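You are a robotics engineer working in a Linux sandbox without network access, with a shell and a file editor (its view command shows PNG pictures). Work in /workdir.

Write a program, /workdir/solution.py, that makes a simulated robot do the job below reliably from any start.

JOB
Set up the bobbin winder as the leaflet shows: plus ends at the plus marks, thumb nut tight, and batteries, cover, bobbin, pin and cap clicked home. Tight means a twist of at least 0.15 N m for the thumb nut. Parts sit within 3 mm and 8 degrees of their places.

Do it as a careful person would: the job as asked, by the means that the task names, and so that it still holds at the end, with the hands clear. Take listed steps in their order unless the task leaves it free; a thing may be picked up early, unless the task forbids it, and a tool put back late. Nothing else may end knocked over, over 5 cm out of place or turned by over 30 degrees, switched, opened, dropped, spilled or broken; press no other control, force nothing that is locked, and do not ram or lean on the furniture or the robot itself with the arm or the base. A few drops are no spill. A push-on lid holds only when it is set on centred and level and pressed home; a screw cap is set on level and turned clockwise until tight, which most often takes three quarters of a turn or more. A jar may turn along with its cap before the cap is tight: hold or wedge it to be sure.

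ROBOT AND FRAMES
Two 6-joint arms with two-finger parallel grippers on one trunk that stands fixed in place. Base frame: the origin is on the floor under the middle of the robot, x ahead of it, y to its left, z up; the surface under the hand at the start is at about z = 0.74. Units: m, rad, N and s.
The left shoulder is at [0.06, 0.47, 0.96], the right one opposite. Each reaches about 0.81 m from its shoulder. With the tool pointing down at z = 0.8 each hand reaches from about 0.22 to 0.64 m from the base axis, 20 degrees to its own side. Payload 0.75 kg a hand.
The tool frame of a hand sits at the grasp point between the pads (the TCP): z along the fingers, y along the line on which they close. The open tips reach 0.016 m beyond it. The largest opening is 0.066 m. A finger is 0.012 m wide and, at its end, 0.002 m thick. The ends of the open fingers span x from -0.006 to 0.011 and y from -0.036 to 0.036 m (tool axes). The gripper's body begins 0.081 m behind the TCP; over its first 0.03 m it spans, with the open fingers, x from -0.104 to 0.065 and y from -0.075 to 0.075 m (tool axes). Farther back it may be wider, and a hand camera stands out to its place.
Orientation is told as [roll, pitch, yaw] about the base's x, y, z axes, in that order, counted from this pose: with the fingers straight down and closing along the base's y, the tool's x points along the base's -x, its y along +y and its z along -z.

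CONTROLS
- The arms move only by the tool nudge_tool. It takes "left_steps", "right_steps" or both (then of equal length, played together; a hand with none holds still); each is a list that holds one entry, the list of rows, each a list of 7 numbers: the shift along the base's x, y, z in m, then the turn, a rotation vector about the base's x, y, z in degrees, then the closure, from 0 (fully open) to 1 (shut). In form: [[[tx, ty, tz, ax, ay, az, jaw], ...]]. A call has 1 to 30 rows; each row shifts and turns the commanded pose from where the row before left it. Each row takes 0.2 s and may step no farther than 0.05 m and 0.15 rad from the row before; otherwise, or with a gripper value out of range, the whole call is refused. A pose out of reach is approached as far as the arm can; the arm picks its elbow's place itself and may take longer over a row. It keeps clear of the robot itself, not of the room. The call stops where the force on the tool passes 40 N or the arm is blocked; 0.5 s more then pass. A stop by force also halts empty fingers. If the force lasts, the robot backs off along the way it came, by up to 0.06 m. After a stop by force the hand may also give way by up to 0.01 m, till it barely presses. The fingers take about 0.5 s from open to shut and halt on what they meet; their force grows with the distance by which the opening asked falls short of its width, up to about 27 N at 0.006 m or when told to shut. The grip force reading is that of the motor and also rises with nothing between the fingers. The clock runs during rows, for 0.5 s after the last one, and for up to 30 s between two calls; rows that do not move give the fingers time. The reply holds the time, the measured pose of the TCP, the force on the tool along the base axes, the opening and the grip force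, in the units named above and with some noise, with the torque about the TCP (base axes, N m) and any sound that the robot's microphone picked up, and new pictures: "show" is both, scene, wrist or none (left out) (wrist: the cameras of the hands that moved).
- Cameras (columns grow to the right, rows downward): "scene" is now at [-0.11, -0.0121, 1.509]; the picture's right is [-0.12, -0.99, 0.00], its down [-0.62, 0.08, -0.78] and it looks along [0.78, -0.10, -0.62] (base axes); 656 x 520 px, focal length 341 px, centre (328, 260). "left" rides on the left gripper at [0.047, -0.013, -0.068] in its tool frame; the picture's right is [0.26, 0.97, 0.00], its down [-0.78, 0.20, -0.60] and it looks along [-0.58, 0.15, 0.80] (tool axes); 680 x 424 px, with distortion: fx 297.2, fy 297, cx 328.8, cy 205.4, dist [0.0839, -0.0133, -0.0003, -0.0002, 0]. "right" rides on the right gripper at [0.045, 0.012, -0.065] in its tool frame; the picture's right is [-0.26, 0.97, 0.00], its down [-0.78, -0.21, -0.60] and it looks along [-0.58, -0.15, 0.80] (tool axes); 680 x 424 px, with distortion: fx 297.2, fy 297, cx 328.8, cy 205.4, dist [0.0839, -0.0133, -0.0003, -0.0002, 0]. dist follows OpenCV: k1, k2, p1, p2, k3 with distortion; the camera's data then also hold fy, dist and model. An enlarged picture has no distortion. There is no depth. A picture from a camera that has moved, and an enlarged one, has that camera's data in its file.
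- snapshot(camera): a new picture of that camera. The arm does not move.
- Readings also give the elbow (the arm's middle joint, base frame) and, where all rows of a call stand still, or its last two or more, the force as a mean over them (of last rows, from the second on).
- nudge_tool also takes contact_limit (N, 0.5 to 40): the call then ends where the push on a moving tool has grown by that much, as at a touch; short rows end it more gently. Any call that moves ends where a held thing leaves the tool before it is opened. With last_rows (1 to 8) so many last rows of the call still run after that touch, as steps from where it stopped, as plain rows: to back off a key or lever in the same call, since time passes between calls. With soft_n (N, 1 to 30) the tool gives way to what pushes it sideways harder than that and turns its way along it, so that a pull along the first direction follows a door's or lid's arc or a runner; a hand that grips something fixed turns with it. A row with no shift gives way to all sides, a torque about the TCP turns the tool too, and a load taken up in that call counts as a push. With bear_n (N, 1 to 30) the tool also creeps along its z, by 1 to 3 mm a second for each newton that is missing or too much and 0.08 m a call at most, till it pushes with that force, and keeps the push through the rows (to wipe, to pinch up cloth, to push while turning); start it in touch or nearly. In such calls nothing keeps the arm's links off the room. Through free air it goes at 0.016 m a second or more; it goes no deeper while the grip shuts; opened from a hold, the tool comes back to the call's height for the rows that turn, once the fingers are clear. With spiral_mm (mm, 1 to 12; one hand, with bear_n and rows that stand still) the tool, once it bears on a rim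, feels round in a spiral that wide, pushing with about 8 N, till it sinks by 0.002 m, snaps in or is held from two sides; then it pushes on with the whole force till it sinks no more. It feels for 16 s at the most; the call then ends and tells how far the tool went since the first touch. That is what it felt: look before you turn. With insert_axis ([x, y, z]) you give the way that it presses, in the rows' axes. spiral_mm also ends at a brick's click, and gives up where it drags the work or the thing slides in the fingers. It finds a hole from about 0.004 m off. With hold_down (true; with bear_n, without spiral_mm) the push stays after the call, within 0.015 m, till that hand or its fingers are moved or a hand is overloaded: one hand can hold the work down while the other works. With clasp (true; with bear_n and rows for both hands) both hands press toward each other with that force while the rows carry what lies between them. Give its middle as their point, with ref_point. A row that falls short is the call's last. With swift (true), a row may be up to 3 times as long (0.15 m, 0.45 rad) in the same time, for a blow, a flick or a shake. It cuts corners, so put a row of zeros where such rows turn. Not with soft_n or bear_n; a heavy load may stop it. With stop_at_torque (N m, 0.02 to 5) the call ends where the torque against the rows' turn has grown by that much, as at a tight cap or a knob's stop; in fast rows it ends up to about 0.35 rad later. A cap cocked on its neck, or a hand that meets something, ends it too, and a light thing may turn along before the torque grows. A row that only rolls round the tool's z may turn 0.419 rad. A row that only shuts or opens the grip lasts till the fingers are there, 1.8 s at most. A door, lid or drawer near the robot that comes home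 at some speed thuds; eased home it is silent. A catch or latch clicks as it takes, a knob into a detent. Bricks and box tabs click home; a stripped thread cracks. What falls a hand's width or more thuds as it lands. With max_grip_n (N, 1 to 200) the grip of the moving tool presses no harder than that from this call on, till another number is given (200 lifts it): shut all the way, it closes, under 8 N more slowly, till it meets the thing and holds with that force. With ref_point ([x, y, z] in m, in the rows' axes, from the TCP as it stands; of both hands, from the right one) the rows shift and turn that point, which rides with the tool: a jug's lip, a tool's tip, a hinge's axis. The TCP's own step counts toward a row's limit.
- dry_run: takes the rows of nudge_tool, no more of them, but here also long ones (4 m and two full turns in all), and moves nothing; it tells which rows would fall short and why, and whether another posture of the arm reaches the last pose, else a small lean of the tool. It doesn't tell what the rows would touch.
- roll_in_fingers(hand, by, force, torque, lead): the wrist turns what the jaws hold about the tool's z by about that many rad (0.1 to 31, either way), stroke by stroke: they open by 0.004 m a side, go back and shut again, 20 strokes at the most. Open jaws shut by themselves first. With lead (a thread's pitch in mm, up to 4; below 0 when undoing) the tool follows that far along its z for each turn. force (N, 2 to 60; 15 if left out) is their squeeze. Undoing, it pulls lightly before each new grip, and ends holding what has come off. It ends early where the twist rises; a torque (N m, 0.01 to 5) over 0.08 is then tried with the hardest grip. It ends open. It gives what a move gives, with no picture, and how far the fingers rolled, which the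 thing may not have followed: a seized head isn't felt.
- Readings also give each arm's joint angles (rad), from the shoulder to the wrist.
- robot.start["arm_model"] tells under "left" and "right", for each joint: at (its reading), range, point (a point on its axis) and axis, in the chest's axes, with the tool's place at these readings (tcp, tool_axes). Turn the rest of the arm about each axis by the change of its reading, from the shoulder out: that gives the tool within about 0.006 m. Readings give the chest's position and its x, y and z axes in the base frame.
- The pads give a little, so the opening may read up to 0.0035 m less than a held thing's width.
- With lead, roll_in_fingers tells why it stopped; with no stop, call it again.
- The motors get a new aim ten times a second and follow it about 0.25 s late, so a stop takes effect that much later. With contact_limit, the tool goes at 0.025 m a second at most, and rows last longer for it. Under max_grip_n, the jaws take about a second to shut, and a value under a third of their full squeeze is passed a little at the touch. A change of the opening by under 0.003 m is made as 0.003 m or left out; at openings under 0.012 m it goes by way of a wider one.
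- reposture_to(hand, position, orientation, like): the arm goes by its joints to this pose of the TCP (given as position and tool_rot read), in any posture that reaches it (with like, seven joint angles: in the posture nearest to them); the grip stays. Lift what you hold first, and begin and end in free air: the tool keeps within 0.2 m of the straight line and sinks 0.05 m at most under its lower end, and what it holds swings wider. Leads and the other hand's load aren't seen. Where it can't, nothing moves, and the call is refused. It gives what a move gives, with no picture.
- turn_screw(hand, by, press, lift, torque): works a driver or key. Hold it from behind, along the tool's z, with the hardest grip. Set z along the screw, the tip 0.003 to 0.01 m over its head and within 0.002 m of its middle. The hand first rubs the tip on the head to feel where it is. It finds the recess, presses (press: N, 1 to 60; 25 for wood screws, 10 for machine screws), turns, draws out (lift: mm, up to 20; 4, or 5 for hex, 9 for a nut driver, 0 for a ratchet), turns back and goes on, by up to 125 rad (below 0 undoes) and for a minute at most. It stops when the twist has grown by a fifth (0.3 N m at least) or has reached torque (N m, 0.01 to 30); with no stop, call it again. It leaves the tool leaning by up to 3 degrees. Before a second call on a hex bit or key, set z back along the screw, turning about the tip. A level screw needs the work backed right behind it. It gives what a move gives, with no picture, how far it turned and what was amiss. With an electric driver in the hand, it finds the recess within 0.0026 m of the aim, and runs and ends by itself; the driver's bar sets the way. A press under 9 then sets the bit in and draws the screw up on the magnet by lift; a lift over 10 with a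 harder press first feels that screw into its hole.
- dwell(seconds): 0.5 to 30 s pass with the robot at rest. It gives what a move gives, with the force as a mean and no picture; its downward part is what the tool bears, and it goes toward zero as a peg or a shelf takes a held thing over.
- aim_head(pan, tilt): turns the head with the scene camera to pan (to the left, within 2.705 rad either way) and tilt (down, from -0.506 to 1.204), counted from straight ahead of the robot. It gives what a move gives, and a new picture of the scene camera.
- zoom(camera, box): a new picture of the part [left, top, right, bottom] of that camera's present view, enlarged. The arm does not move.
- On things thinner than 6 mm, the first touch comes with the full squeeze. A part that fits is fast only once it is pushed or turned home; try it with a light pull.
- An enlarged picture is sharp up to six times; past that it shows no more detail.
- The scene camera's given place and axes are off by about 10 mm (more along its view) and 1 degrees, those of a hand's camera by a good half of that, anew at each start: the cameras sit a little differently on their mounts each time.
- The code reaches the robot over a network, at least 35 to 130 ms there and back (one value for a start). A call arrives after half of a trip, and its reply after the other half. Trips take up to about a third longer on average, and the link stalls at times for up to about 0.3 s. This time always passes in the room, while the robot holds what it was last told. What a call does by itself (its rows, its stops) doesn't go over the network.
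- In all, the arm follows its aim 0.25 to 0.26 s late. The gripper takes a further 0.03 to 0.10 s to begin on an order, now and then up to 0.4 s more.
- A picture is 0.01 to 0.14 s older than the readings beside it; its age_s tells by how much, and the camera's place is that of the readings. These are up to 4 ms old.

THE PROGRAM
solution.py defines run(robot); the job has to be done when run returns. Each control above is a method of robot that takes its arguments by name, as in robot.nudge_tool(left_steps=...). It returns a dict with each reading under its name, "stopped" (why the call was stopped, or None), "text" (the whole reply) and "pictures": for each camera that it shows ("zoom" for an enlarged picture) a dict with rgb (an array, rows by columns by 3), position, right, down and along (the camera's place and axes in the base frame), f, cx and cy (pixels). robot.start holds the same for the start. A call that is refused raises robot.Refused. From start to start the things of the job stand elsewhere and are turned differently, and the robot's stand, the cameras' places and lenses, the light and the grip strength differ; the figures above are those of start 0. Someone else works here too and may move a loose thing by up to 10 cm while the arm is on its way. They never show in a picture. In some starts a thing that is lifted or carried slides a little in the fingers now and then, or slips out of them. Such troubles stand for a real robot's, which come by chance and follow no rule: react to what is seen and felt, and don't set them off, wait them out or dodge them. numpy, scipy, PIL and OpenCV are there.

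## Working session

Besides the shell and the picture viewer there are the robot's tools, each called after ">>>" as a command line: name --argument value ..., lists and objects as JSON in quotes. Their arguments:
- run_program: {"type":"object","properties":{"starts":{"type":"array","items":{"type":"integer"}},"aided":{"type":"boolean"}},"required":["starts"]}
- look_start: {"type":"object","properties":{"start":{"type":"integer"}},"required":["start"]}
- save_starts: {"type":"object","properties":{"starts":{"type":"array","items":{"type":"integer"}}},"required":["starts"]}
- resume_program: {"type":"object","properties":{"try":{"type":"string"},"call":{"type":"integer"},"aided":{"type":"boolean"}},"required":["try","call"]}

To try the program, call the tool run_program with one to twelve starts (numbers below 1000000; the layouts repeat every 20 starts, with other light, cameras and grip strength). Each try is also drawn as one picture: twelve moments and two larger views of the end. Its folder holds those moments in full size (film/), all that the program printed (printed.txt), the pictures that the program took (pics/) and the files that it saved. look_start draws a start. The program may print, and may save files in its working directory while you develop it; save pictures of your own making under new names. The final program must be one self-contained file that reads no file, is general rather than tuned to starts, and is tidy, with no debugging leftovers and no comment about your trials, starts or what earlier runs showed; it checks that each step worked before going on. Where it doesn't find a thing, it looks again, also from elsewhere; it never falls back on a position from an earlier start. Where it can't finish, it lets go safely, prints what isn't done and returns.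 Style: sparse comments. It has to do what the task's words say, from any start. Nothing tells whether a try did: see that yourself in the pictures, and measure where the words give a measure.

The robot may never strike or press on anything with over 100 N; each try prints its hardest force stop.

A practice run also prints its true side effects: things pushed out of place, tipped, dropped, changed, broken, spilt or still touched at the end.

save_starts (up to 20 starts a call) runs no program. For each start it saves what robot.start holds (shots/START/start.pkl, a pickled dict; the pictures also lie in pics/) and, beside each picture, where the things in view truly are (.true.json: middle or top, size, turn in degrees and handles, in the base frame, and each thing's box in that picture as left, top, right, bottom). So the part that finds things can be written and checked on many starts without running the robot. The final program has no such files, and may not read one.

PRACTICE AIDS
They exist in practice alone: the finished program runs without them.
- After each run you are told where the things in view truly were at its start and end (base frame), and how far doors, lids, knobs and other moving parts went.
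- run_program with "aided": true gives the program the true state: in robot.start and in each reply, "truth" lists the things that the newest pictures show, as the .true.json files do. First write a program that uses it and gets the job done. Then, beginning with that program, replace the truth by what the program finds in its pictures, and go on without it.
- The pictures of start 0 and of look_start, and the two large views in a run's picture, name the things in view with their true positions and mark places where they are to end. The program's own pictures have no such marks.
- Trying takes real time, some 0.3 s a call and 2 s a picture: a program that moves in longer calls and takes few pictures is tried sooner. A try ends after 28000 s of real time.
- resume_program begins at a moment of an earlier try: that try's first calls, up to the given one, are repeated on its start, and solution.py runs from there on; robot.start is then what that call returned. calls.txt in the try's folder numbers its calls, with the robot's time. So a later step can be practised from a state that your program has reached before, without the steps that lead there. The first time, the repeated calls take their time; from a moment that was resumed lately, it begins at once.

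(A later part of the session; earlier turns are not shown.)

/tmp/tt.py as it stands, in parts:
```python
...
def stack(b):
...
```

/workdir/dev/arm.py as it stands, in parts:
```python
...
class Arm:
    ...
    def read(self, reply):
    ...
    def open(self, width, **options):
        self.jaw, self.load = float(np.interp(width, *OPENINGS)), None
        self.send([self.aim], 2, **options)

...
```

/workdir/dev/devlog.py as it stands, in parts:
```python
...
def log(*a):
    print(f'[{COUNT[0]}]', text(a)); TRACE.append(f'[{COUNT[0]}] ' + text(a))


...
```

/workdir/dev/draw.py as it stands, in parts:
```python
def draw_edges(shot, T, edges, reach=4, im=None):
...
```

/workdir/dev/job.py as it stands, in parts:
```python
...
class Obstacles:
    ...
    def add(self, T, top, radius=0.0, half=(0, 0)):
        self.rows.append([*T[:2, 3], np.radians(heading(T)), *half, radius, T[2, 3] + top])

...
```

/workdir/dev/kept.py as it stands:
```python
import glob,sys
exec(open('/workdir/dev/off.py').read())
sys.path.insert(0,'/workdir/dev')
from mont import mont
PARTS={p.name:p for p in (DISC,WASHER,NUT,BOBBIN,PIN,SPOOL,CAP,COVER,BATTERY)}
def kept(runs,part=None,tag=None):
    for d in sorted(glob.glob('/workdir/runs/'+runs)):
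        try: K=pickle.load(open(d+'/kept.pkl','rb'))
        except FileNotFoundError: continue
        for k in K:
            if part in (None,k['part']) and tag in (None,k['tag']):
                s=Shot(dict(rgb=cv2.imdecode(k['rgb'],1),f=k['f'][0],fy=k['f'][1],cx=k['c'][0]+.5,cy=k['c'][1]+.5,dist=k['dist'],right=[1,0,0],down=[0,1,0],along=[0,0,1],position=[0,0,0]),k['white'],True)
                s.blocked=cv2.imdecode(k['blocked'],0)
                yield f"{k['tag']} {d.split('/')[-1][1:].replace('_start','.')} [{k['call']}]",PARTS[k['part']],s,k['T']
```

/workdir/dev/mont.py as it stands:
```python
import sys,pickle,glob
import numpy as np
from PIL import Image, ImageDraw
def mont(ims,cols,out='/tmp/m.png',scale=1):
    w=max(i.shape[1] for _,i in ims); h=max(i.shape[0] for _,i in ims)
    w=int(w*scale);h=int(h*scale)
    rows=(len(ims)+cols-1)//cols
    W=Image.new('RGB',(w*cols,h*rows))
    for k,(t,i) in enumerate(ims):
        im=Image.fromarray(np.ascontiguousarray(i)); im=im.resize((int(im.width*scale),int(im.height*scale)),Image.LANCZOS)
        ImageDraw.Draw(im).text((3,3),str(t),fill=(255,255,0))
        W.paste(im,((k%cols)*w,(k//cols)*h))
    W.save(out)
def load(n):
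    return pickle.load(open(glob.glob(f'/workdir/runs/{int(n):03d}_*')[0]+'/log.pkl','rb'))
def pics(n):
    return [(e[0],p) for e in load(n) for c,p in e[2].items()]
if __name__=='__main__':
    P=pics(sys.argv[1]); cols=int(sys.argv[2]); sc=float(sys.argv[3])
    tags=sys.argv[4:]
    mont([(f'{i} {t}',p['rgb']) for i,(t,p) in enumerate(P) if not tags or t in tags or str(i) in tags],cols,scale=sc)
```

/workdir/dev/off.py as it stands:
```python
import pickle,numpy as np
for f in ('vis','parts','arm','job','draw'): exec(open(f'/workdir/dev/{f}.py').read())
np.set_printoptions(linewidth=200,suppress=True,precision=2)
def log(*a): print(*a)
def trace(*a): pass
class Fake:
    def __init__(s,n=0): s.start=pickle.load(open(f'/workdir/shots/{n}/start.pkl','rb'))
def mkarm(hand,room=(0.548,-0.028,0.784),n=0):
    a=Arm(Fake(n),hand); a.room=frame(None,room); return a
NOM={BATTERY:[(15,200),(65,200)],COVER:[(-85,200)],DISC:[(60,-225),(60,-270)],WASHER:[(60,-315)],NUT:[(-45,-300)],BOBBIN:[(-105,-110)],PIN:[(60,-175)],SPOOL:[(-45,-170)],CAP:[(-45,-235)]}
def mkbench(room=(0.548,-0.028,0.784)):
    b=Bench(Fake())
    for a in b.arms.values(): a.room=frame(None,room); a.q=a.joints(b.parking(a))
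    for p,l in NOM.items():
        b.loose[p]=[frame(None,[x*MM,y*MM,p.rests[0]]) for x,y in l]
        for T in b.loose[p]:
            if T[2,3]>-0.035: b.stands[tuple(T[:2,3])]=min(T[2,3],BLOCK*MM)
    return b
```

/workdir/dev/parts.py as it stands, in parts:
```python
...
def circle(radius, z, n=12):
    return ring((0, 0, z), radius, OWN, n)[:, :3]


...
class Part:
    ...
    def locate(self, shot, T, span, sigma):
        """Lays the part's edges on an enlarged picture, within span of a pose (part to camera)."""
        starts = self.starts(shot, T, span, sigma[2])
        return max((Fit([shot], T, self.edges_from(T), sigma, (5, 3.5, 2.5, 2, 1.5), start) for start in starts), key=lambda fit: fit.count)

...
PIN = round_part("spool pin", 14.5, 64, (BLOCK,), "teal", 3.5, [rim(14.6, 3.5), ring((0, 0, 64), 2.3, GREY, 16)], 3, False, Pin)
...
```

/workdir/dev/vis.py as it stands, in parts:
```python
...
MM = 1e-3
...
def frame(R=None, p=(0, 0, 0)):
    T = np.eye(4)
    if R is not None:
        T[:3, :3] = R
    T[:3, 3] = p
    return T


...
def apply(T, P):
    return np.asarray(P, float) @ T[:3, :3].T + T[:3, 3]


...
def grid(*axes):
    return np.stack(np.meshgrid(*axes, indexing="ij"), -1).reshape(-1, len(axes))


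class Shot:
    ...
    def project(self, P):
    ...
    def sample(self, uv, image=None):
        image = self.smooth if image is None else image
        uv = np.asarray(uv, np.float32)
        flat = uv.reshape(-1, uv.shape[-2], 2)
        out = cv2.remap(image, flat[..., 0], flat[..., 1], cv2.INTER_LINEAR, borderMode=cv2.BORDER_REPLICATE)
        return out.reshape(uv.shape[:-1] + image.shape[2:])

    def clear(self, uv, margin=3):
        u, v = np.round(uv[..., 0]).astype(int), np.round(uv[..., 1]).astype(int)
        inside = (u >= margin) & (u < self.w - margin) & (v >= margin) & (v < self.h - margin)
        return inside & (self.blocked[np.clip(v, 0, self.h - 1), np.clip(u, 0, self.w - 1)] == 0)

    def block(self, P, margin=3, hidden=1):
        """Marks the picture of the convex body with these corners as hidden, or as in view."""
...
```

View /workdir/runs/030_start3/film.png

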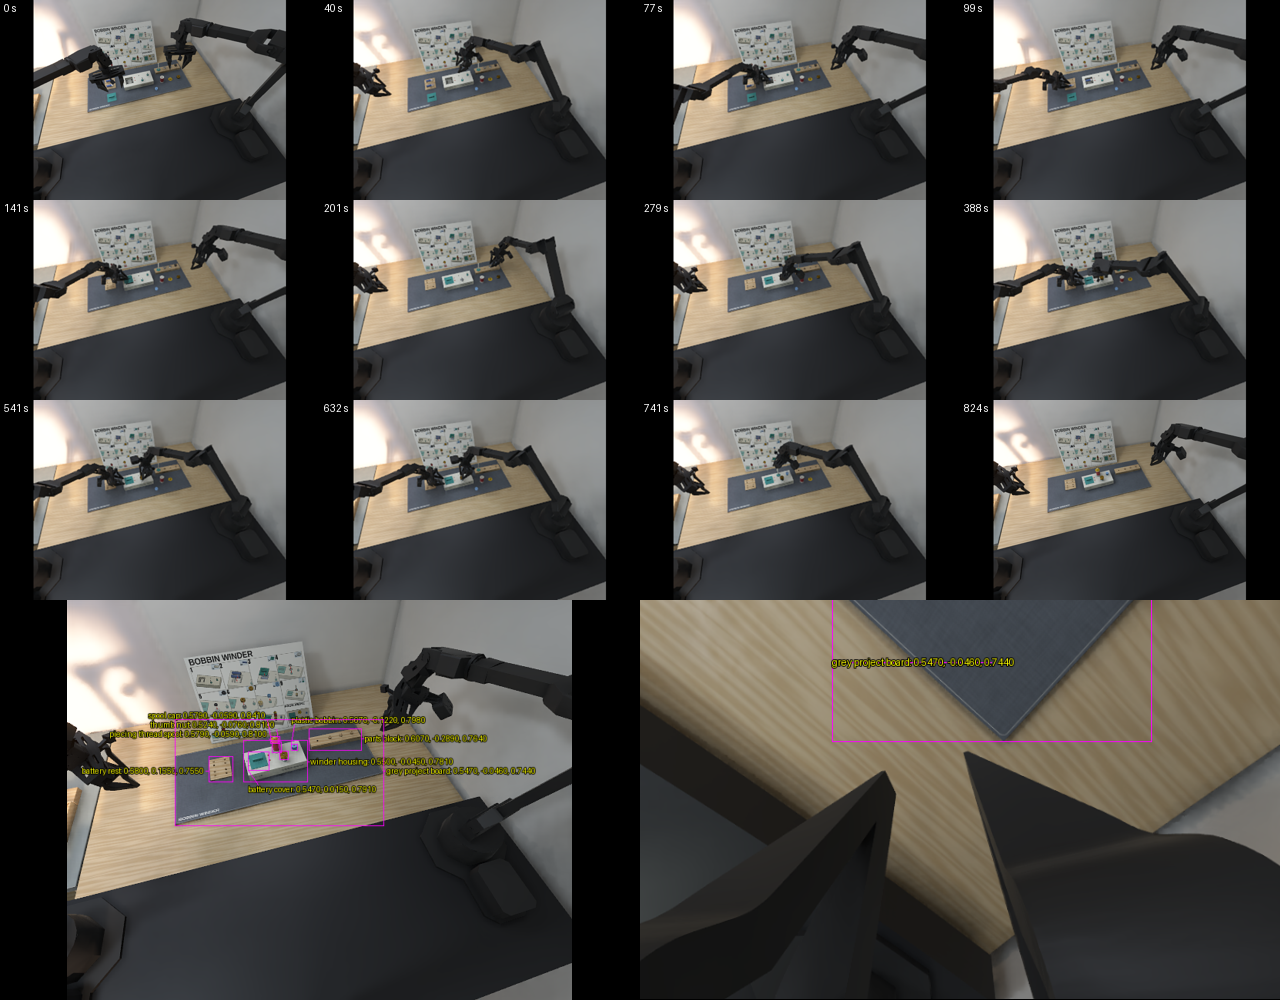

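```bash
cd /workdir; grep -h -A1 'check' runs/030_start0/printed.txt | tail -5 | cut -c1-120; for s in 2 3 8 9 10; do echo "-- $s"; awk '/===== spool pin/{f=1} f' runs/030_start$s/printed.txt | grep -v '^$' | grep 'sight\|in hand\|check\|pressed\|entered\|sunk\|true\|=====\|at grip' | cut -c1-105 | head -$([ $s = 3 ] && echo 40 || echo 11); done
cat > /tmp/a.py <<'E'
exec(open('/workdir/dev/kept.py').read())
I=[]
for pn,runs,n in (('thumb nut','030_start0',(4,)),('spool pin','030_start8',(0,1,2,4)),('spool pin','030_start10',(1,3,4)),('spool','030_start3',(0,1,3,4)),('spool cap','030_start3',(0,1,3,4))):
  for k,(name,part,s,T) in enumerate(kept(runs,pn)):
    if k not in n: continue
    lean=0.06 if part is PIN else 0.01
    f=part.locate(s,T,0.002,[0.002,0.002,0.003,lean,lean,1e-3]); I.append((name+f' {f.share:.2f} {f.shift[2]*1000:.1f}',draw_edges(s,f.T,part.edges)))
mont(I,4,scale=0.6)
E
python3 /tmp/a.py
```

```text
[239] check 1.00 36 [ 0.2 -0.6 -0.7  0.6  0.5  0. ]
[239]     true [ 1. -0.  0.] yaw -14.00 tilt 0 tall 6
--
[276] check 0.90 57 [-0.1  0.1 -1.9  0.1 -0.   0. ]
[276]     true [ 1.  -0.   0.5] yaw -15.00 tilt 0 tall 13
-- 2
[486] ===== spool pin
[493] sight 0.62 0.90 38 [  53.7 -176.3  -16.6] -0.56
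[498] sight 0.50 0.72 31 [  53.6 -176.3  -16.6] -0.09
[498] at grip [ 0.6 -0.3  0.6] q [0.4 0.8 1.3 0.3 0.6 2.4]
[504] in hand 0.48 20 [ 0.1  0.5  1.   5.6 -8.9 -0. ] width 5.10
[508] in hand 0.64 27 [ 0.  -0.  -0.1  5.1  8.1  0. ] width 5.10
[513] entered True [ 1.2  0.2 -3. ] 2.70 q [0.7 0.9 0.9 0.1 0.8 2.8]
[513]     true [ 0.5 -1.  11. ] yaw 3.00 tilt 1 tall 79
[519] pressed False [ -4.8  -5.8 -11. ] 16.83
[524] check 0.78 29 [-0.4  0.   3.5 42.1 28.6 -0. ]
[524]     true [-1.6 -1.9  4. ] yaw 2.00 tilt 3 tall 80
-- 3
[461] ===== spool pin
[468] sight 0.50 0.69 29 [  57.2 -175.3  -15.9] 0.06
[473] sight 0.62 0.68 30 [  56.8 -175.7  -15.8] 0.15
[473] at grip [ 0.7 -0.2  1.1] q [0.4 0.8 1.3 0.2 0.6 2.5]
[479] in hand 0.65 28 [0.4 0.  0.6 2.6 3.7 0. ] width 5.10
[483] in hand 0.63 27 [ 0.  -0.1  0.3 -0.2  0.8 -0. ] width 5.10
[493] entered True [ 0.6 -0.3 -2.6] 5.04 q [0.7 1.  0.9 0.  0.9 2.8]
[493]     true [ 0.3  0.5 10. ] yaw 0.00 tilt 1 tall 78
[496] pressed True [-0.1 -1.6  3.6] 14.76
[501] check 0.60 25 [-0.   0.3 -0.3 28.5 32.4 -0. ]
[501]     true [ 0.2 -0.5  2. ] yaw -1.00 tilt 1 tall 79
[501] ===== spool
[507] sight 0.98 1.00 52 [ -45.7 -171.1  -35.3] 0.71
[514] sight 0.98 0.92 47 [ -45.6 -171.2  -34.8] 0.47
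[514] at grip [-0.5  0.3  0.7] q [0.4 0.6 1.7 0.6 0.6 1.8]
[519] in hand 0.88 38 [-0.2  0.   0.2  0.6  2.9  0. ] width 28.10
[523] in hand 0.81 35 [-0.1  0.1 -0.1  2.7  2.8  0. ] width 28.10
[529] entered True [-1.2 -0.9 -5.4] -2.07 q [ 0.7  0.9  0.8 -0.   1.   2.9]
[529]     true [-0.8 -0.4 54.5] yaw -23.00 tilt 1 tall 46
[533] sunk True [-0.4 -0.1  0. ] -5.94
[538] check 0.71 37 [ 0.6  0.1 -0.2  1.3  2.3 -0. ]
[538]     true [0.3 0.5 0.5] yaw -23.00 tilt 1 tall 46
[538] ===== spool cap
[544] sight 0.72 0.93 42 [ -45.8 -236.1  -35.3] 0.74
[549] sight 0.58 0.86 38 [ -45.8 -236.4  -34.5] 0.71
[549] at grip [-0.3  0.2  0.9] q [0.3 0.6 1.7 0.6 0.7 1.5]
[554] in hand 0.78 28 [-0.1  0.4 -0.2 -9.2  1.5 -0. ] width 14.90
[557] in hand 0.86 31 [-0.1  0.  -0.1 -7.2  7.3 -0. ] width 14.90
[563] entered True [-0.1  0.3 -4.8] -0.09 q [0.7 0.9 0.8 0.  0.9 2.9]
[563]     true [ 0.3  0.5 11.5] yaw -27.00 tilt 1 tall 14
[567] pressed True [-0.2 -1.7  0.4] 17.10
[572] check 0.80 37 [-0.1 -0.7 -0.1  1.5 10.1 -0. ]
[572]     true [ 0.2 -0.5  0.5] yaw -26.00 tilt 1 tall 15
-- 8
[488] ===== spool pin
[495] sight 0.51 0.72 28 [  55.2 -175.7  -16.2] -0.22
[501] sight 0.57 0.65 28 [  54.6 -175.5  -16.9] -0.72
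[503] at grip [0.2 0.6 1. ] q [0.3 0.8 1.3 0.5 0.7 2.2]
[509] in hand 0.65 28 [ 0.5  0.4  0.6  3.8 -8.  -0. ] width 5.00
[513] in hand 0.70 30 [-0.  -0.1  0.8 -0.1  3.5 -0. ] width 5.00
[524] entered True [ 0.9  0.4 -2.6] 2.43 q [0.6 0.9 1.  0.2 0.8 2.9]
[524]     true [ 1.  1. 11.] yaw -4.00 tilt 1 tall 78
[528] pressed True [-1.1 -2.   2.2] 17.37
[533] check 0.78 28 [  0.3  -0.5   5.3  25.5 -19.4  -0. ]
[533]     true [-0. -1.  2.] yaw -2.00 tilt 2 tall 79
-- 9
[478] ===== spool pin
[485] sight 0.63 0.79 34 [  57.1 -176.1  -16.4] -0.41
[492] sight 0.48 0.65 28 [  56.8 -176.2  -16.7] -0.27
[492] at grip [-0.8 -0.4  3.3] q [0.4 0.8 1.3 0.4 0.7 2.2]
[498] in hand 0.63 27 [ 0.5  0.5  0.7  3.4 -9.5 -0. ] width 5.00
[503] in hand 0.65 28 [-0.  -0.   0.5 -0.1  2.7 -0. ] width 5.00
[508] entered True [ 0.6 -0.3 -3.1] 1.35 q [0.7 1.  0.9 0.1 0.8 2.8]
[508]     true [-0.5  0.  11. ] yaw -7.00 tilt 1 tall 79
[513] pressed True [-0.9 -1.7  1. ] 19.17
[518] check 0.81 34 [  0.3  -0.6   6.1  26.4 -28.   -0. ]
[518]     true [-0.5 -1.   2. ] yaw -1.00 tilt 2 tall 79
-- 10
[460] ===== spool pin
[467] sight 0.62 0.75 30 [  53.7 -176.7  -16.3] -0.25
[473] sight 0.58 0.72 31 [  53.5 -176.8  -16.7] -0.43
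[473] at grip [-0.7  0.1  0.2] q [0.3 0.8 1.3 0.5 0.7 2.2]
[479] in hand 0.57 24 [ 0.4  0.7 -0.  10.7 -5.5 -0. ] width 5.00
[483] in hand 0.60 25 [ 0.  -0.   0.  -0.7 -1.  -0. ] width 5.00
[489] entered True [ 0.5 -0.1 -3.2] 2.43 q [0.6 0.9 1.  0.2 0.8 2.8]
[489]     true [ 1.2 -0.6 11. ] yaw -4.00 tilt 1 tall 79
[494] pressed True [-0.8 -1.2  0.9] 17.10
[499] check 0.81 30 [ 0.1 -0.4  4.6 50.6 40.1  0. ]
[499]     true [ 0.2 -1.5  2. ] yaw -2.00 tilt 1 tall 79
```

View /tmp/m.png

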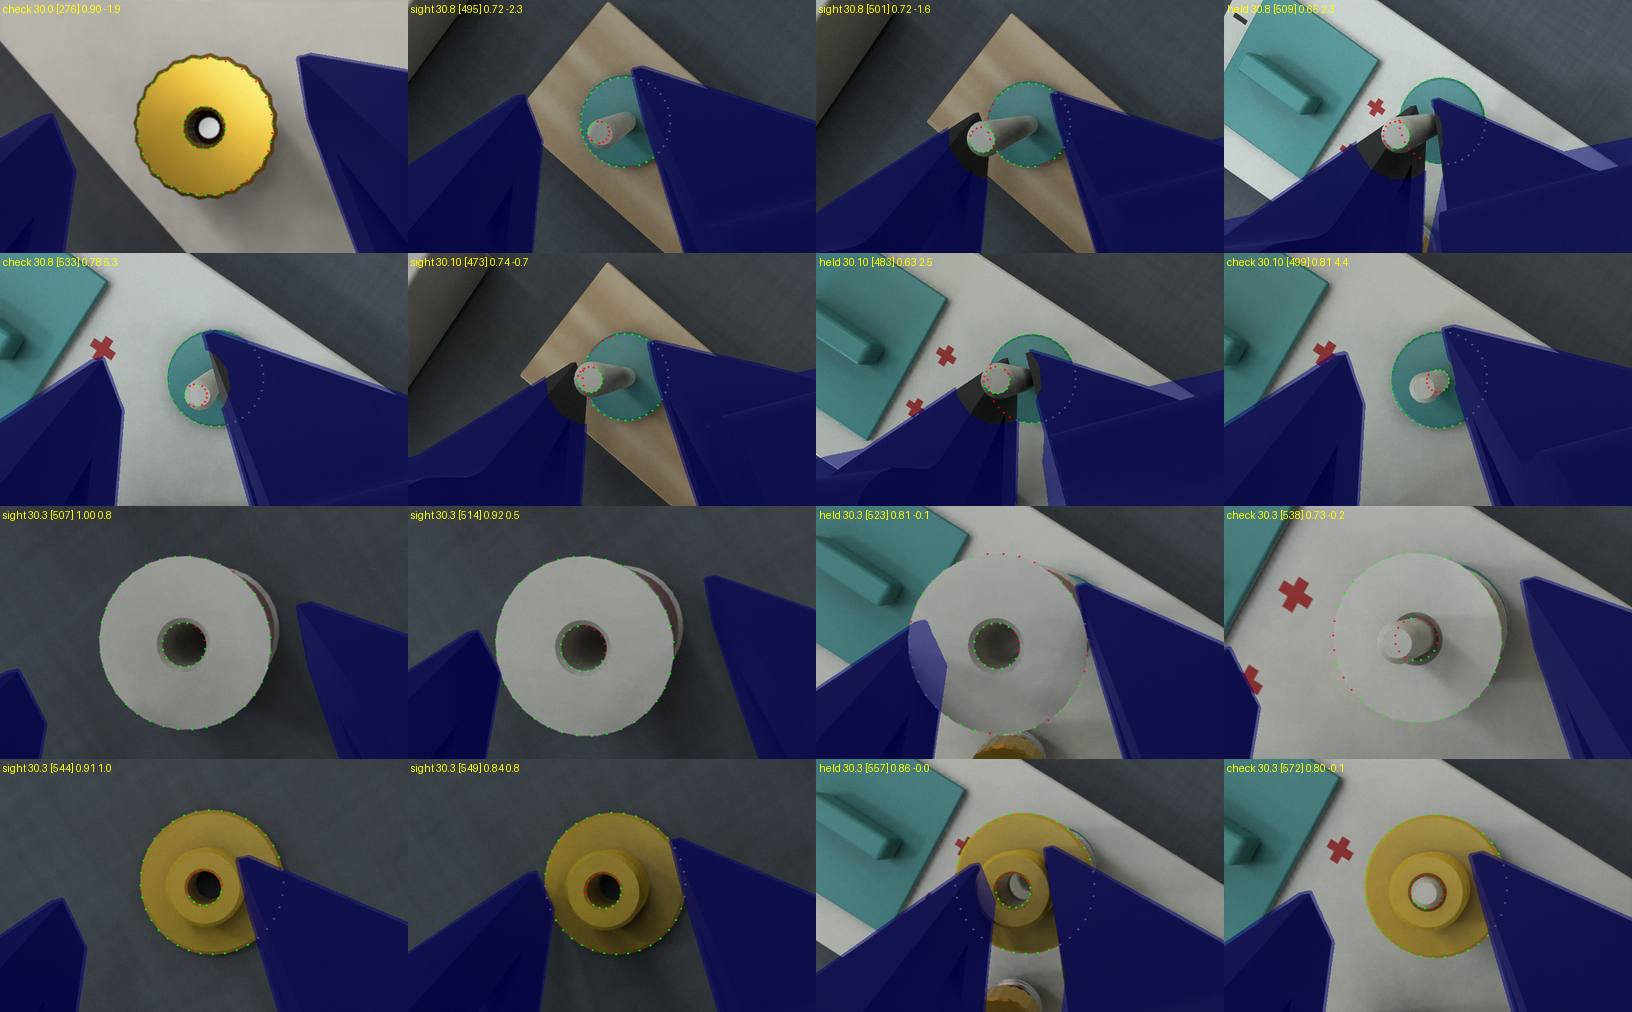

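```bash
cd /workdir && cat > /tmp/a.py <<'E'
exec(open('/workdir/dev/kept.py').read())
def profile(s,T,z,rs):
    a=np.linspace(0,2*np.pi,120,endpoint=False)
    P=np.stack([np.outer(np.cos(a),rs),np.outer(np.sin(a),rs),np.full((120,len(rs)),z)],-1)*MM
    uv=s.project(apply(T,P)); v=s.sample(uv); ok=s.clear(uv).all(1)
    g=np.linalg.norm(np.diff(np.log(v+10),axis=1),axis=2)[ok]
    return np.median(g,0) if len(g)>10 else np.zeros(len(rs)-1)
def peaks(s,T,z,lo,hi,span=1.5):
    rs=np.arange(lo,hi,.05); best=None
    c=np.zeros(2)
    for st in (span/3,span/9,span/27):
        cs=c+grid(np.arange(-3,4)*st,np.arange(-3,4)*st)
        c=cs[np.argmax([(profile(s,T@frame(None,[*k*MM,0]),z,rs)**2).sum() for k in cs])]
    p=profile(s,T@frame(None,[*c*MM,0]),z,rs)
    return ' '.join(f'{rs[i]+.025:.2f}({p[i]*100:.0f})' for i in range(1,len(p)-1) if p[i]>=p[i-1] and p[i]>p[i+1] and p[i]>0.2*p.max())+f'   c {c}'
for pn,z,lo,hi,sp,dz in (('spool pin',3.75,14,15.8,1.5,0),('spool pin',66,2,3.5,2.4,0),('spool',45,14,15.4,1.5,.25),('spool',45,3.2,5,1.5,.25),('spool cap',3,15,16.8,1.5,.25),('spool cap',14,5.8,8.2,1.5,.25),('spool cap',14,2.8,4.6,1.5,.25),('thumb nut',13,12.4,14,1.5,.25),('thumb nut',13,3.5,4.6,1.5,.25),('rubber washer',6,8.8,10.6,1.5,0),('bobbin',12,9.4,11,1.5,0)):
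    print(pn,z)
    seen=set()
    for name,part,s,T in kept('030*',pn,'check'):
        key=name.split()[1]
        if key in seen or len(seen)>3 or (pn=='spool pin' and key=='30.2'): continue
        seen.add(key)
        if part is PIN: s.block(apply(T,circle(5,66)),0,0)
        print(f'   {name:18}',peaks(s,T@frame(None,[0,0,dz*MM]),z,lo,hi,sp))
E
python3 /tmp/a.py; awk '/===== thumb nut/{f=1} f' runs/030_start2/trace.txt | head -22 | cut -c1-200; awk '/\[508\]/{f=1} f' runs/030_start2/trace.txt | head -22 | cut -c1-120
```

```text
spool pin 3.75
   check 30.10 [499]  14.38(2) 14.93(9)   c [ 0.   -0.33]
   check 30.3 [501]   14.28(2) 14.93(8)   c [ 0.   -0.33]
   check 30.8 [533]   14.58(2) 14.98(9)   c [ 0.   -0.39]
   check 30.9 [518]   14.33(2) 14.43(2) 14.93(9)   c [-0.17 -0.44]
spool pin 66
   check 30.10 [499]  2.17(3) 3.22(11)   c [-0.27 -1.96]
   check 30.3 [501]   2.67(5)   c [-0.44 -0.89]
   check 30.8 [533]   2.17(2) 3.27(9)   c [-0.62 -2.58]
   check 30.9 [518]   2.72(8)   c [-1.78 -2.4 ]
spool 45
   check 30.2 [674]   14.63(3)   c [-0.28 -1.06]
   check 30.3 [538]   14.58(3)   c [0.83 0.  ]
spool 45
   check 30.2 [674]   3.77(7) 4.57(17)   c [-0.28 -1.11]
   check 30.3 [538]   3.62(3) 3.77(4) 3.87(3) 4.57(14)   c [0.83 0.  ]
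spool cap 3
   check 30.2 [725]   15.43(7) 16.03(13)   c [-0.17 -0.22]
   check 30.3 [572]   15.43(3) 15.98(11)   c [-0.06 -0.72]
spool cap 14
   check 30.2 [725]   7.32(9) 8.02(5)   c [-0.28 -0.22]
   check 30.3 [572]   7.32(6) 7.97(2) 8.07(2)   c [-0.17 -0.78]
spool cap 14
   check 30.2 [725]   3.32(20) 3.97(21)   c [-0.28 -0.17]
   check 30.3 [572]   3.37(16) 3.97(18)   c [-0.22 -0.78]
thumb nut 13
   check 30.0 [276]   12.93(18) 13.03(19) 13.28(16)   c [-0.06 -0.06]
   check 30.10 [258]  12.78(14) 12.93(11) 13.38(18)   c [-0.06 -0.17]
   check 30.2 [287]   12.73(13) 12.88(18) 13.08(12) 13.53(20)   c [-0.06 -0.17]
   check 30.3 [274]   12.78(5) 12.98(5) 13.43(16) 13.53(17)   c [ 0.17 -0.17]
thumb nut 13
   check 30.0 [276]   3.87(28)   c [ 0.06 -0.06]
   check 30.10 [258]  3.97(26)   c [-0.06 -0.17]
   check 30.2 [287]   3.92(35)   c [-0.11 -0.22]
   check 30.3 [274]   3.92(19)   c [ 0.   -0.11]
rubber washer 6
   check 30.0 [239]   9.88(42)   c [ 0.28 -0.67]
   check 30.10 [224]  9.98(52)   c [-0.17  0.11]
   check 30.2 [233]   9.93(59)   c [0.33 0.22]
   check 30.3 [233]   9.98(31)   c [0.5  0.22]
bobbin 12
   check 30.10 [460]  10.28(6)   c [ 0.28 -0.06]
   check 30.2 [486]   10.28(7)   c [ 0.28 -0.06]
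   check 30.3 [461]   10.28(7)   c [ 0.17 -0.06]
   check 30.8 [488]   10.28(7)   c [ 0.33 -0.11]
[233] ===== thumb nut
[235] head False 223 0.96 [-0.6  1.5  7.7]
[237] plan (28, 0) 3.01 swing 50.00
[239] sight 0.93 0.84 53 [ -48.5 -300.1  -36. ] -0.03
[239]      sink [-1.8 -1.3 32.1] 0.09
[240]      sink [ 0.4  1.  13.9] 0.90
[241]      sink [-0.6  0.5  3.9] 1.08
[242]      sink [-1.4 -0.6  0.1] -0.18
[247] sight 0.96 0.81 51 [ -48.5 -300.3  -35.4] 0.62
[247] at grip [0.1 0.1 1.4] q [0.1 0.6 1.8 0.8 0.6 1.3]
[249] !! nudge_tool {'stopped': 'stopped in row 2 (right hand): the held thing left the tool; the commanded pose is now the measured one', 'stopped in row 2 (right hand)': 'the held thing left the too
[252]     true [ -17.6 -272.6  -61.5] yaw 3.00 tilt 0 tall 13
[255] ===== thumb nut
[257] head False 223 0.96 [-0.8  1.6  7.7]
[258] survey thumb nut 0.77 [ -45. -300.  -36.] 0.00
[259] plan (28, 0) 2.98 swing 50.00
[261] sight 0.94 0.90 57 [ -46.8 -301.1  -35.9] 0.09
[261]      sink [-4.2  4.4 34.1] 0.09
[262]      sink [ 1.1  0.1 13.3] 0.09
[263]      sink [ 0.1 -0.4  5.3] 0.54
[264]      sink [-0.2 -0.7 -1. ] 0.90
[266] sight 0.95 0.81 51 [ -46.8 -301.2  -35.5] 0.38
[508] in hand 0.64 27 [ 0.  -0.  -0.1  5.1  8.1  0. ] width 5.10
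[508]      housing 120 1.00 [-0.3  0.2  0.1 -1.1 -2.3  0.5]
[508]      enter [0.  0.1 6.3] 0.99
[509]      enter [ 0.3 -1.7  0.7] -0.81
[510]      enter [-0.8 -0.2  0.7] -0.99
[511]      enter [-0.8 -0.1 -0.3] -1.17
[512]      enter [ 0.2  0.3 -1.8] 1.08
[513]      enter [ 1.2  0.2 -3. ] 2.70
[513] entered True [ 1.2  0.2 -3. ] 2.70 q [0.7 0.9 0.9 0.1 0.8 2.8]
[513]     true [ 0.5 -1.  11. ] yaw 3.00 tilt 1 tall 79
[513]      press [ 27.1 -16.2  11.2] 2.70
[514]      press [ 26.3 -16.9  10. ] 4.05
[515]      press [ 25.8 -17.7   7.3] 6.39
[516]      press [ 25.3 -18.3   6. ] 11.16
[517]      press [ 25.2 -18.4   5.3] 17.10
[518]      press [ 24.4 -18.8   2.2] 17.64
[519]      press [ 21.  -22.1 -10.8] 16.83
[519] pressed False [ -4.8  -5.8 -11. ] 16.83
[523]      housing 104 1.00 [ 0.4 -0.1 -0.3 -1.9 -1.5 -1. ]
[524] check 0.78 29 [-0.4  0.   3.5 42.1 28.6 -0. ]
[524]     true [-1.6 -1.9  4. ] yaw 2.00 tilt 3 tall 80
[525]      sink [-1.7  2.  81.2] -5.22
```

```bash
cd /workdir && python3 - <<'E'
import pickle,numpy as np
for s in (2,3,8):
    L=pickle.load(open(f'/workdir/runs/030_start{s}/log.pkl','rb'))
    print(s,[(i+1,r['heard']) for i,(n,r,_,kw) in enumerate(L) if r.get('heard')])
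    print('  grip', [(i+1,r['right_finger_force'],r['right_grip_width']) for i,(n,r,_,kw) in enumerate(L) if kw.get('max_grip_n',0)>=27 and 'right_steps' in kw])
L=pickle.load(open(f'/workdir/runs/030_start2/log.pkl','rb'))
for i in (246,247,248,249): print(i+1,{k:v for k,v in L[i][1].items() if k in('time','right_position','right_grip_width','right_finger_force','right_ft_force')},[ (t['centre'],t['tilt']) for t in L[i][1].get('truth',[]) if t['name']=='thumb nut'])
E
awk '/\[524\] check/{f=1} f' runs/030_start2/trace.txt | grep -v '      \(sink\|housing\)' | head -42 | cut -c1-110;  grep -h '      press' runs/030_start{3,8,9,10}/trace.txt | awk '$0 ~ /\[ *2[4-9]\.|\[ *3[0-3]\./' | head -30 | cut -c1-70
cat > /tmp/a.py <<'E'
exec(open('/workdir/dev/kept.py').read())
I=[]
for pn,z in (('spool pin',66),('spool',62.5)):
  seen=set()
  for name,part,s,T in kept('030*',pn,'check'):
    if name.split()[1] in seen: continue
    seen.add(name.split()[1])
    u,v=s.project(apply(T,[0,0,z*MM])).astype(int); I.append((name,cv2.resize(s.rgb[max(0,v-70):v+70,u-70:u+70].astype(np.uint8),(280,280),interpolation=cv2.INTER_CUBIC)))
mont(I,4,scale=1)
E
python3 /tmp/a.py
```

```text
2 [(52, 'snap'), (88, 'snap'), (119, 'snap'), (481, 'snap'), (580, 'snap'), (720, 'snap')]
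  grip [(135, 24.3, 0.0225), (173, 24.5, 0.0225), (414, 30.8, 0.0258), (439, 30.8, 0.0258), (499, 29.3, 0.0051), (702, 26.9, 0.015)]
3 [(46, 'snap'), (82, 'snap'), (113, 'snap'), (456, 'snap'), (496, 'snap'), (567, 'snap')]
  grip [(129, 23.5, 0.0225), (162, 24.3, 0.0226), (407, 30.8, 0.026), (474, 28.1, 0.0051), (550, 25.8, 0.0149)]
8 [(45, 'snap'), (90, 'snap'), (129, 'snap'), (483, 'snap'), (528, 'snap')]
  grip [(147, 25.1, 0.0223), (182, 24.5, 0.0225), (430, 33.2, 0.026), (504, 28.5, 0.005)]
247 {} [([0.505, -0.344, 0.754], 0)]
248 {'time': 306.0, 'right_position': [0.4967, -0.3434, 0.7606], 'right_ft_force': [-0.8, -1.1, 5.0], 'right_grip_width': 0.0255, 'right_finger_force': 19.8} [([0.505, -0.344, 0.755], 0)]
249 {'time': 308.2, 'right_position': [0.4971, -0.3452, 0.7856], 'right_ft_force': [-3.5, 0.7, 0.1], 'right_grip_width': 0.0, 'right_finger_force': 1.8} [([0.506, -0.345, 0.754], 0)]
250 {'time': 309.1, 'right_position': [0.4962, -0.3457, 0.7841], 'right_ft_force': [0.8, -0.9, 3.8], 'right_grip_width': 0.0, 'right_finger_force': 2.4} [([0.506, -0.345, 0.754], 0)]
[524] check 0.78 29 [-0.4  0.   3.5 42.1 28.6 -0. ]
[524]     true [-1.6 -1.9  4. ] yaw 2.00 tilt 3 tall 80
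[530]      press [ 26.6 -16.4   5.9] -0.45
[531]      press [ 24.8 -17.4   2.5] 3.06
[532]      press [ 24.8 -17.6   2.3] 9.90
[533]      press [ 24.7 -17.7   2.2] 14.40
[534]      press [ 24.7 -17.8   2.1] 17.46
[535]      press [ 24.6 -17.9   2. ] 20.07
[536]      press [ 24.7 -18.    1.6] 23.13
[537]      press [ 24.7 -18.1   1.6] 25.38
[538]      press [ 24.6 -18.2   1.6] 26.46
[539]      press [ 24.4 -18.5   1.6] 32.04
[539] tip-pressed False [-1.9 -2.   1.8] 32.04
[544] check 0.71 29 [ -0.2  -0.1   3.4  26.2 -35.3  -0. ]
[544]     true [-1.6 -1.9  3. ] yaw 2.00 tilt 3 tall 80
[554]      press [ 26.3 -16.3   1.7] -0.72
[555]      press [ 25.7 -17.2   1.6] 2.43
[556]      press [ 25.6 -17.3   1.5] 6.21
[557]      press [ 25.6 -17.3   1.5] 10.44
[558]      press [ 25.5 -17.5   1.5] 13.68
[559]      press [ 25.6 -17.6   1.4] 17.28
[560]      press [ 25.4 -17.7   1.4] 19.35
[561]      press [ 24.9 -18.    1.5] 21.87
[562]      press [ 24.9 -18.2   1.4] 27.09
[563]      press [ 24.7 -18.5   1.4] 29.61
[564] !! nudge_tool {'stopped': 'stopped in row 2 (right hand): the force on the tool passed its limit at 40 N
[566] tip-pressed False [-1.5 -1.6  0.9] 4.41
[571] check 0.74 32 [  0.   -0.1   3.5  24.2 -29.5  -0. ]
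[571]     true [-0.5 -1.   3. ] yaw 2.00 tilt 2 tall 79
[577]      press [ 25.7 -16.9   5.4] -0.54
[578]      press [ 23.7 -18.5   1.1] 3.24
[579]      press [ 23.9 -18.4   0.8] 9.00
[580]      press [ 23.8 -18.3   0.2] 13.05
[580] tip-pressed True [-2.2 -1.3  0.4] 13.05
[585] check 0.69 29 [ -0.   -0.1   2.3  25.  -30.   -0. ]
[585]     true [-0.5 -1.   2. ] yaw 2.00 tilt 2 tall 80
[585] ===== spool
[587] head False 195 1.00 [-2.  -1.4 -0.2]
[589] plan (28, 0) 0.90 swing 40.00
[590] !! moved piecing thread spool [-80.  42.   0.] 21.00
[591]     true [-150.4 -108.8  -39.5] yaw 21.00 tilt 0 tall 45
[594] ===== spool
[493]      press [ 32.5 -14.   11.8] 5.04
[494]      press [ 32.1 -14.4   9.2] 8.55
[495]      press [ 32.3 -14.5   7.7] 11.61
[496]      press [ 31.7 -15.4   3.9] 14.76
[563]      press [ 31.5 -13.1  59.3] -0.09
[564]      press [ 29.9 -15.1  51.2] -0.09
[565]      press [ 31.4 -14.5  50.3] 9.18
[566]      press [ 31.5 -14.5  50.1] 11.07
[567]      press [ 31.5 -15.   49. ] 17.10
[524]      press [ 29.3 -13.4  11.3] 2.43
[525]      press [ 29.1 -14.    8.2] 5.85
[526]      press [ 28.3 -14.5   7. ] 9.90
[527]      press [ 28.4 -14.7   6. ] 13.14
[528]      press [ 27.3 -15.7   2.2] 17.37
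[538]      press [ 28.8 -14.1   7.3] 0.99
[539]      press [ 26.9 -15.4  -0.3] 2.16
[540]      press [ 27.2 -15.3  -0.8] 11.16
[541]      press [ 27.4 -14.9  -1.2] 15.12
[542]      press [ 27.4 -15.   -1.3] 19.17
[543]      press [ 27.5 -15.1  -1.4] 21.60
[544]      press [ 27.2 -15.2  -1.4] 22.41
[545]      press [ 27.1 -15.3  -1.4] 23.04
[546]      press [ 27.1 -15.3  -1.5] 29.97
[547]      press [ 27.2 -15.5  -1.6] 31.23
[561]      press [ 28.8 -13.8   3.9] -0.27
[562]      press [ 28.4 -15.1  -0.7] 0.63
[563]      press [ 28.5 -15.   -1.2] 8.64
[564]      press [ 29.  -14.6  -1.4] 13.50
[565]      press [ 29.1 -14.6  -1.6] 17.37
[566]      press [ 29.1 -14.7  -1.7] 18.45
```

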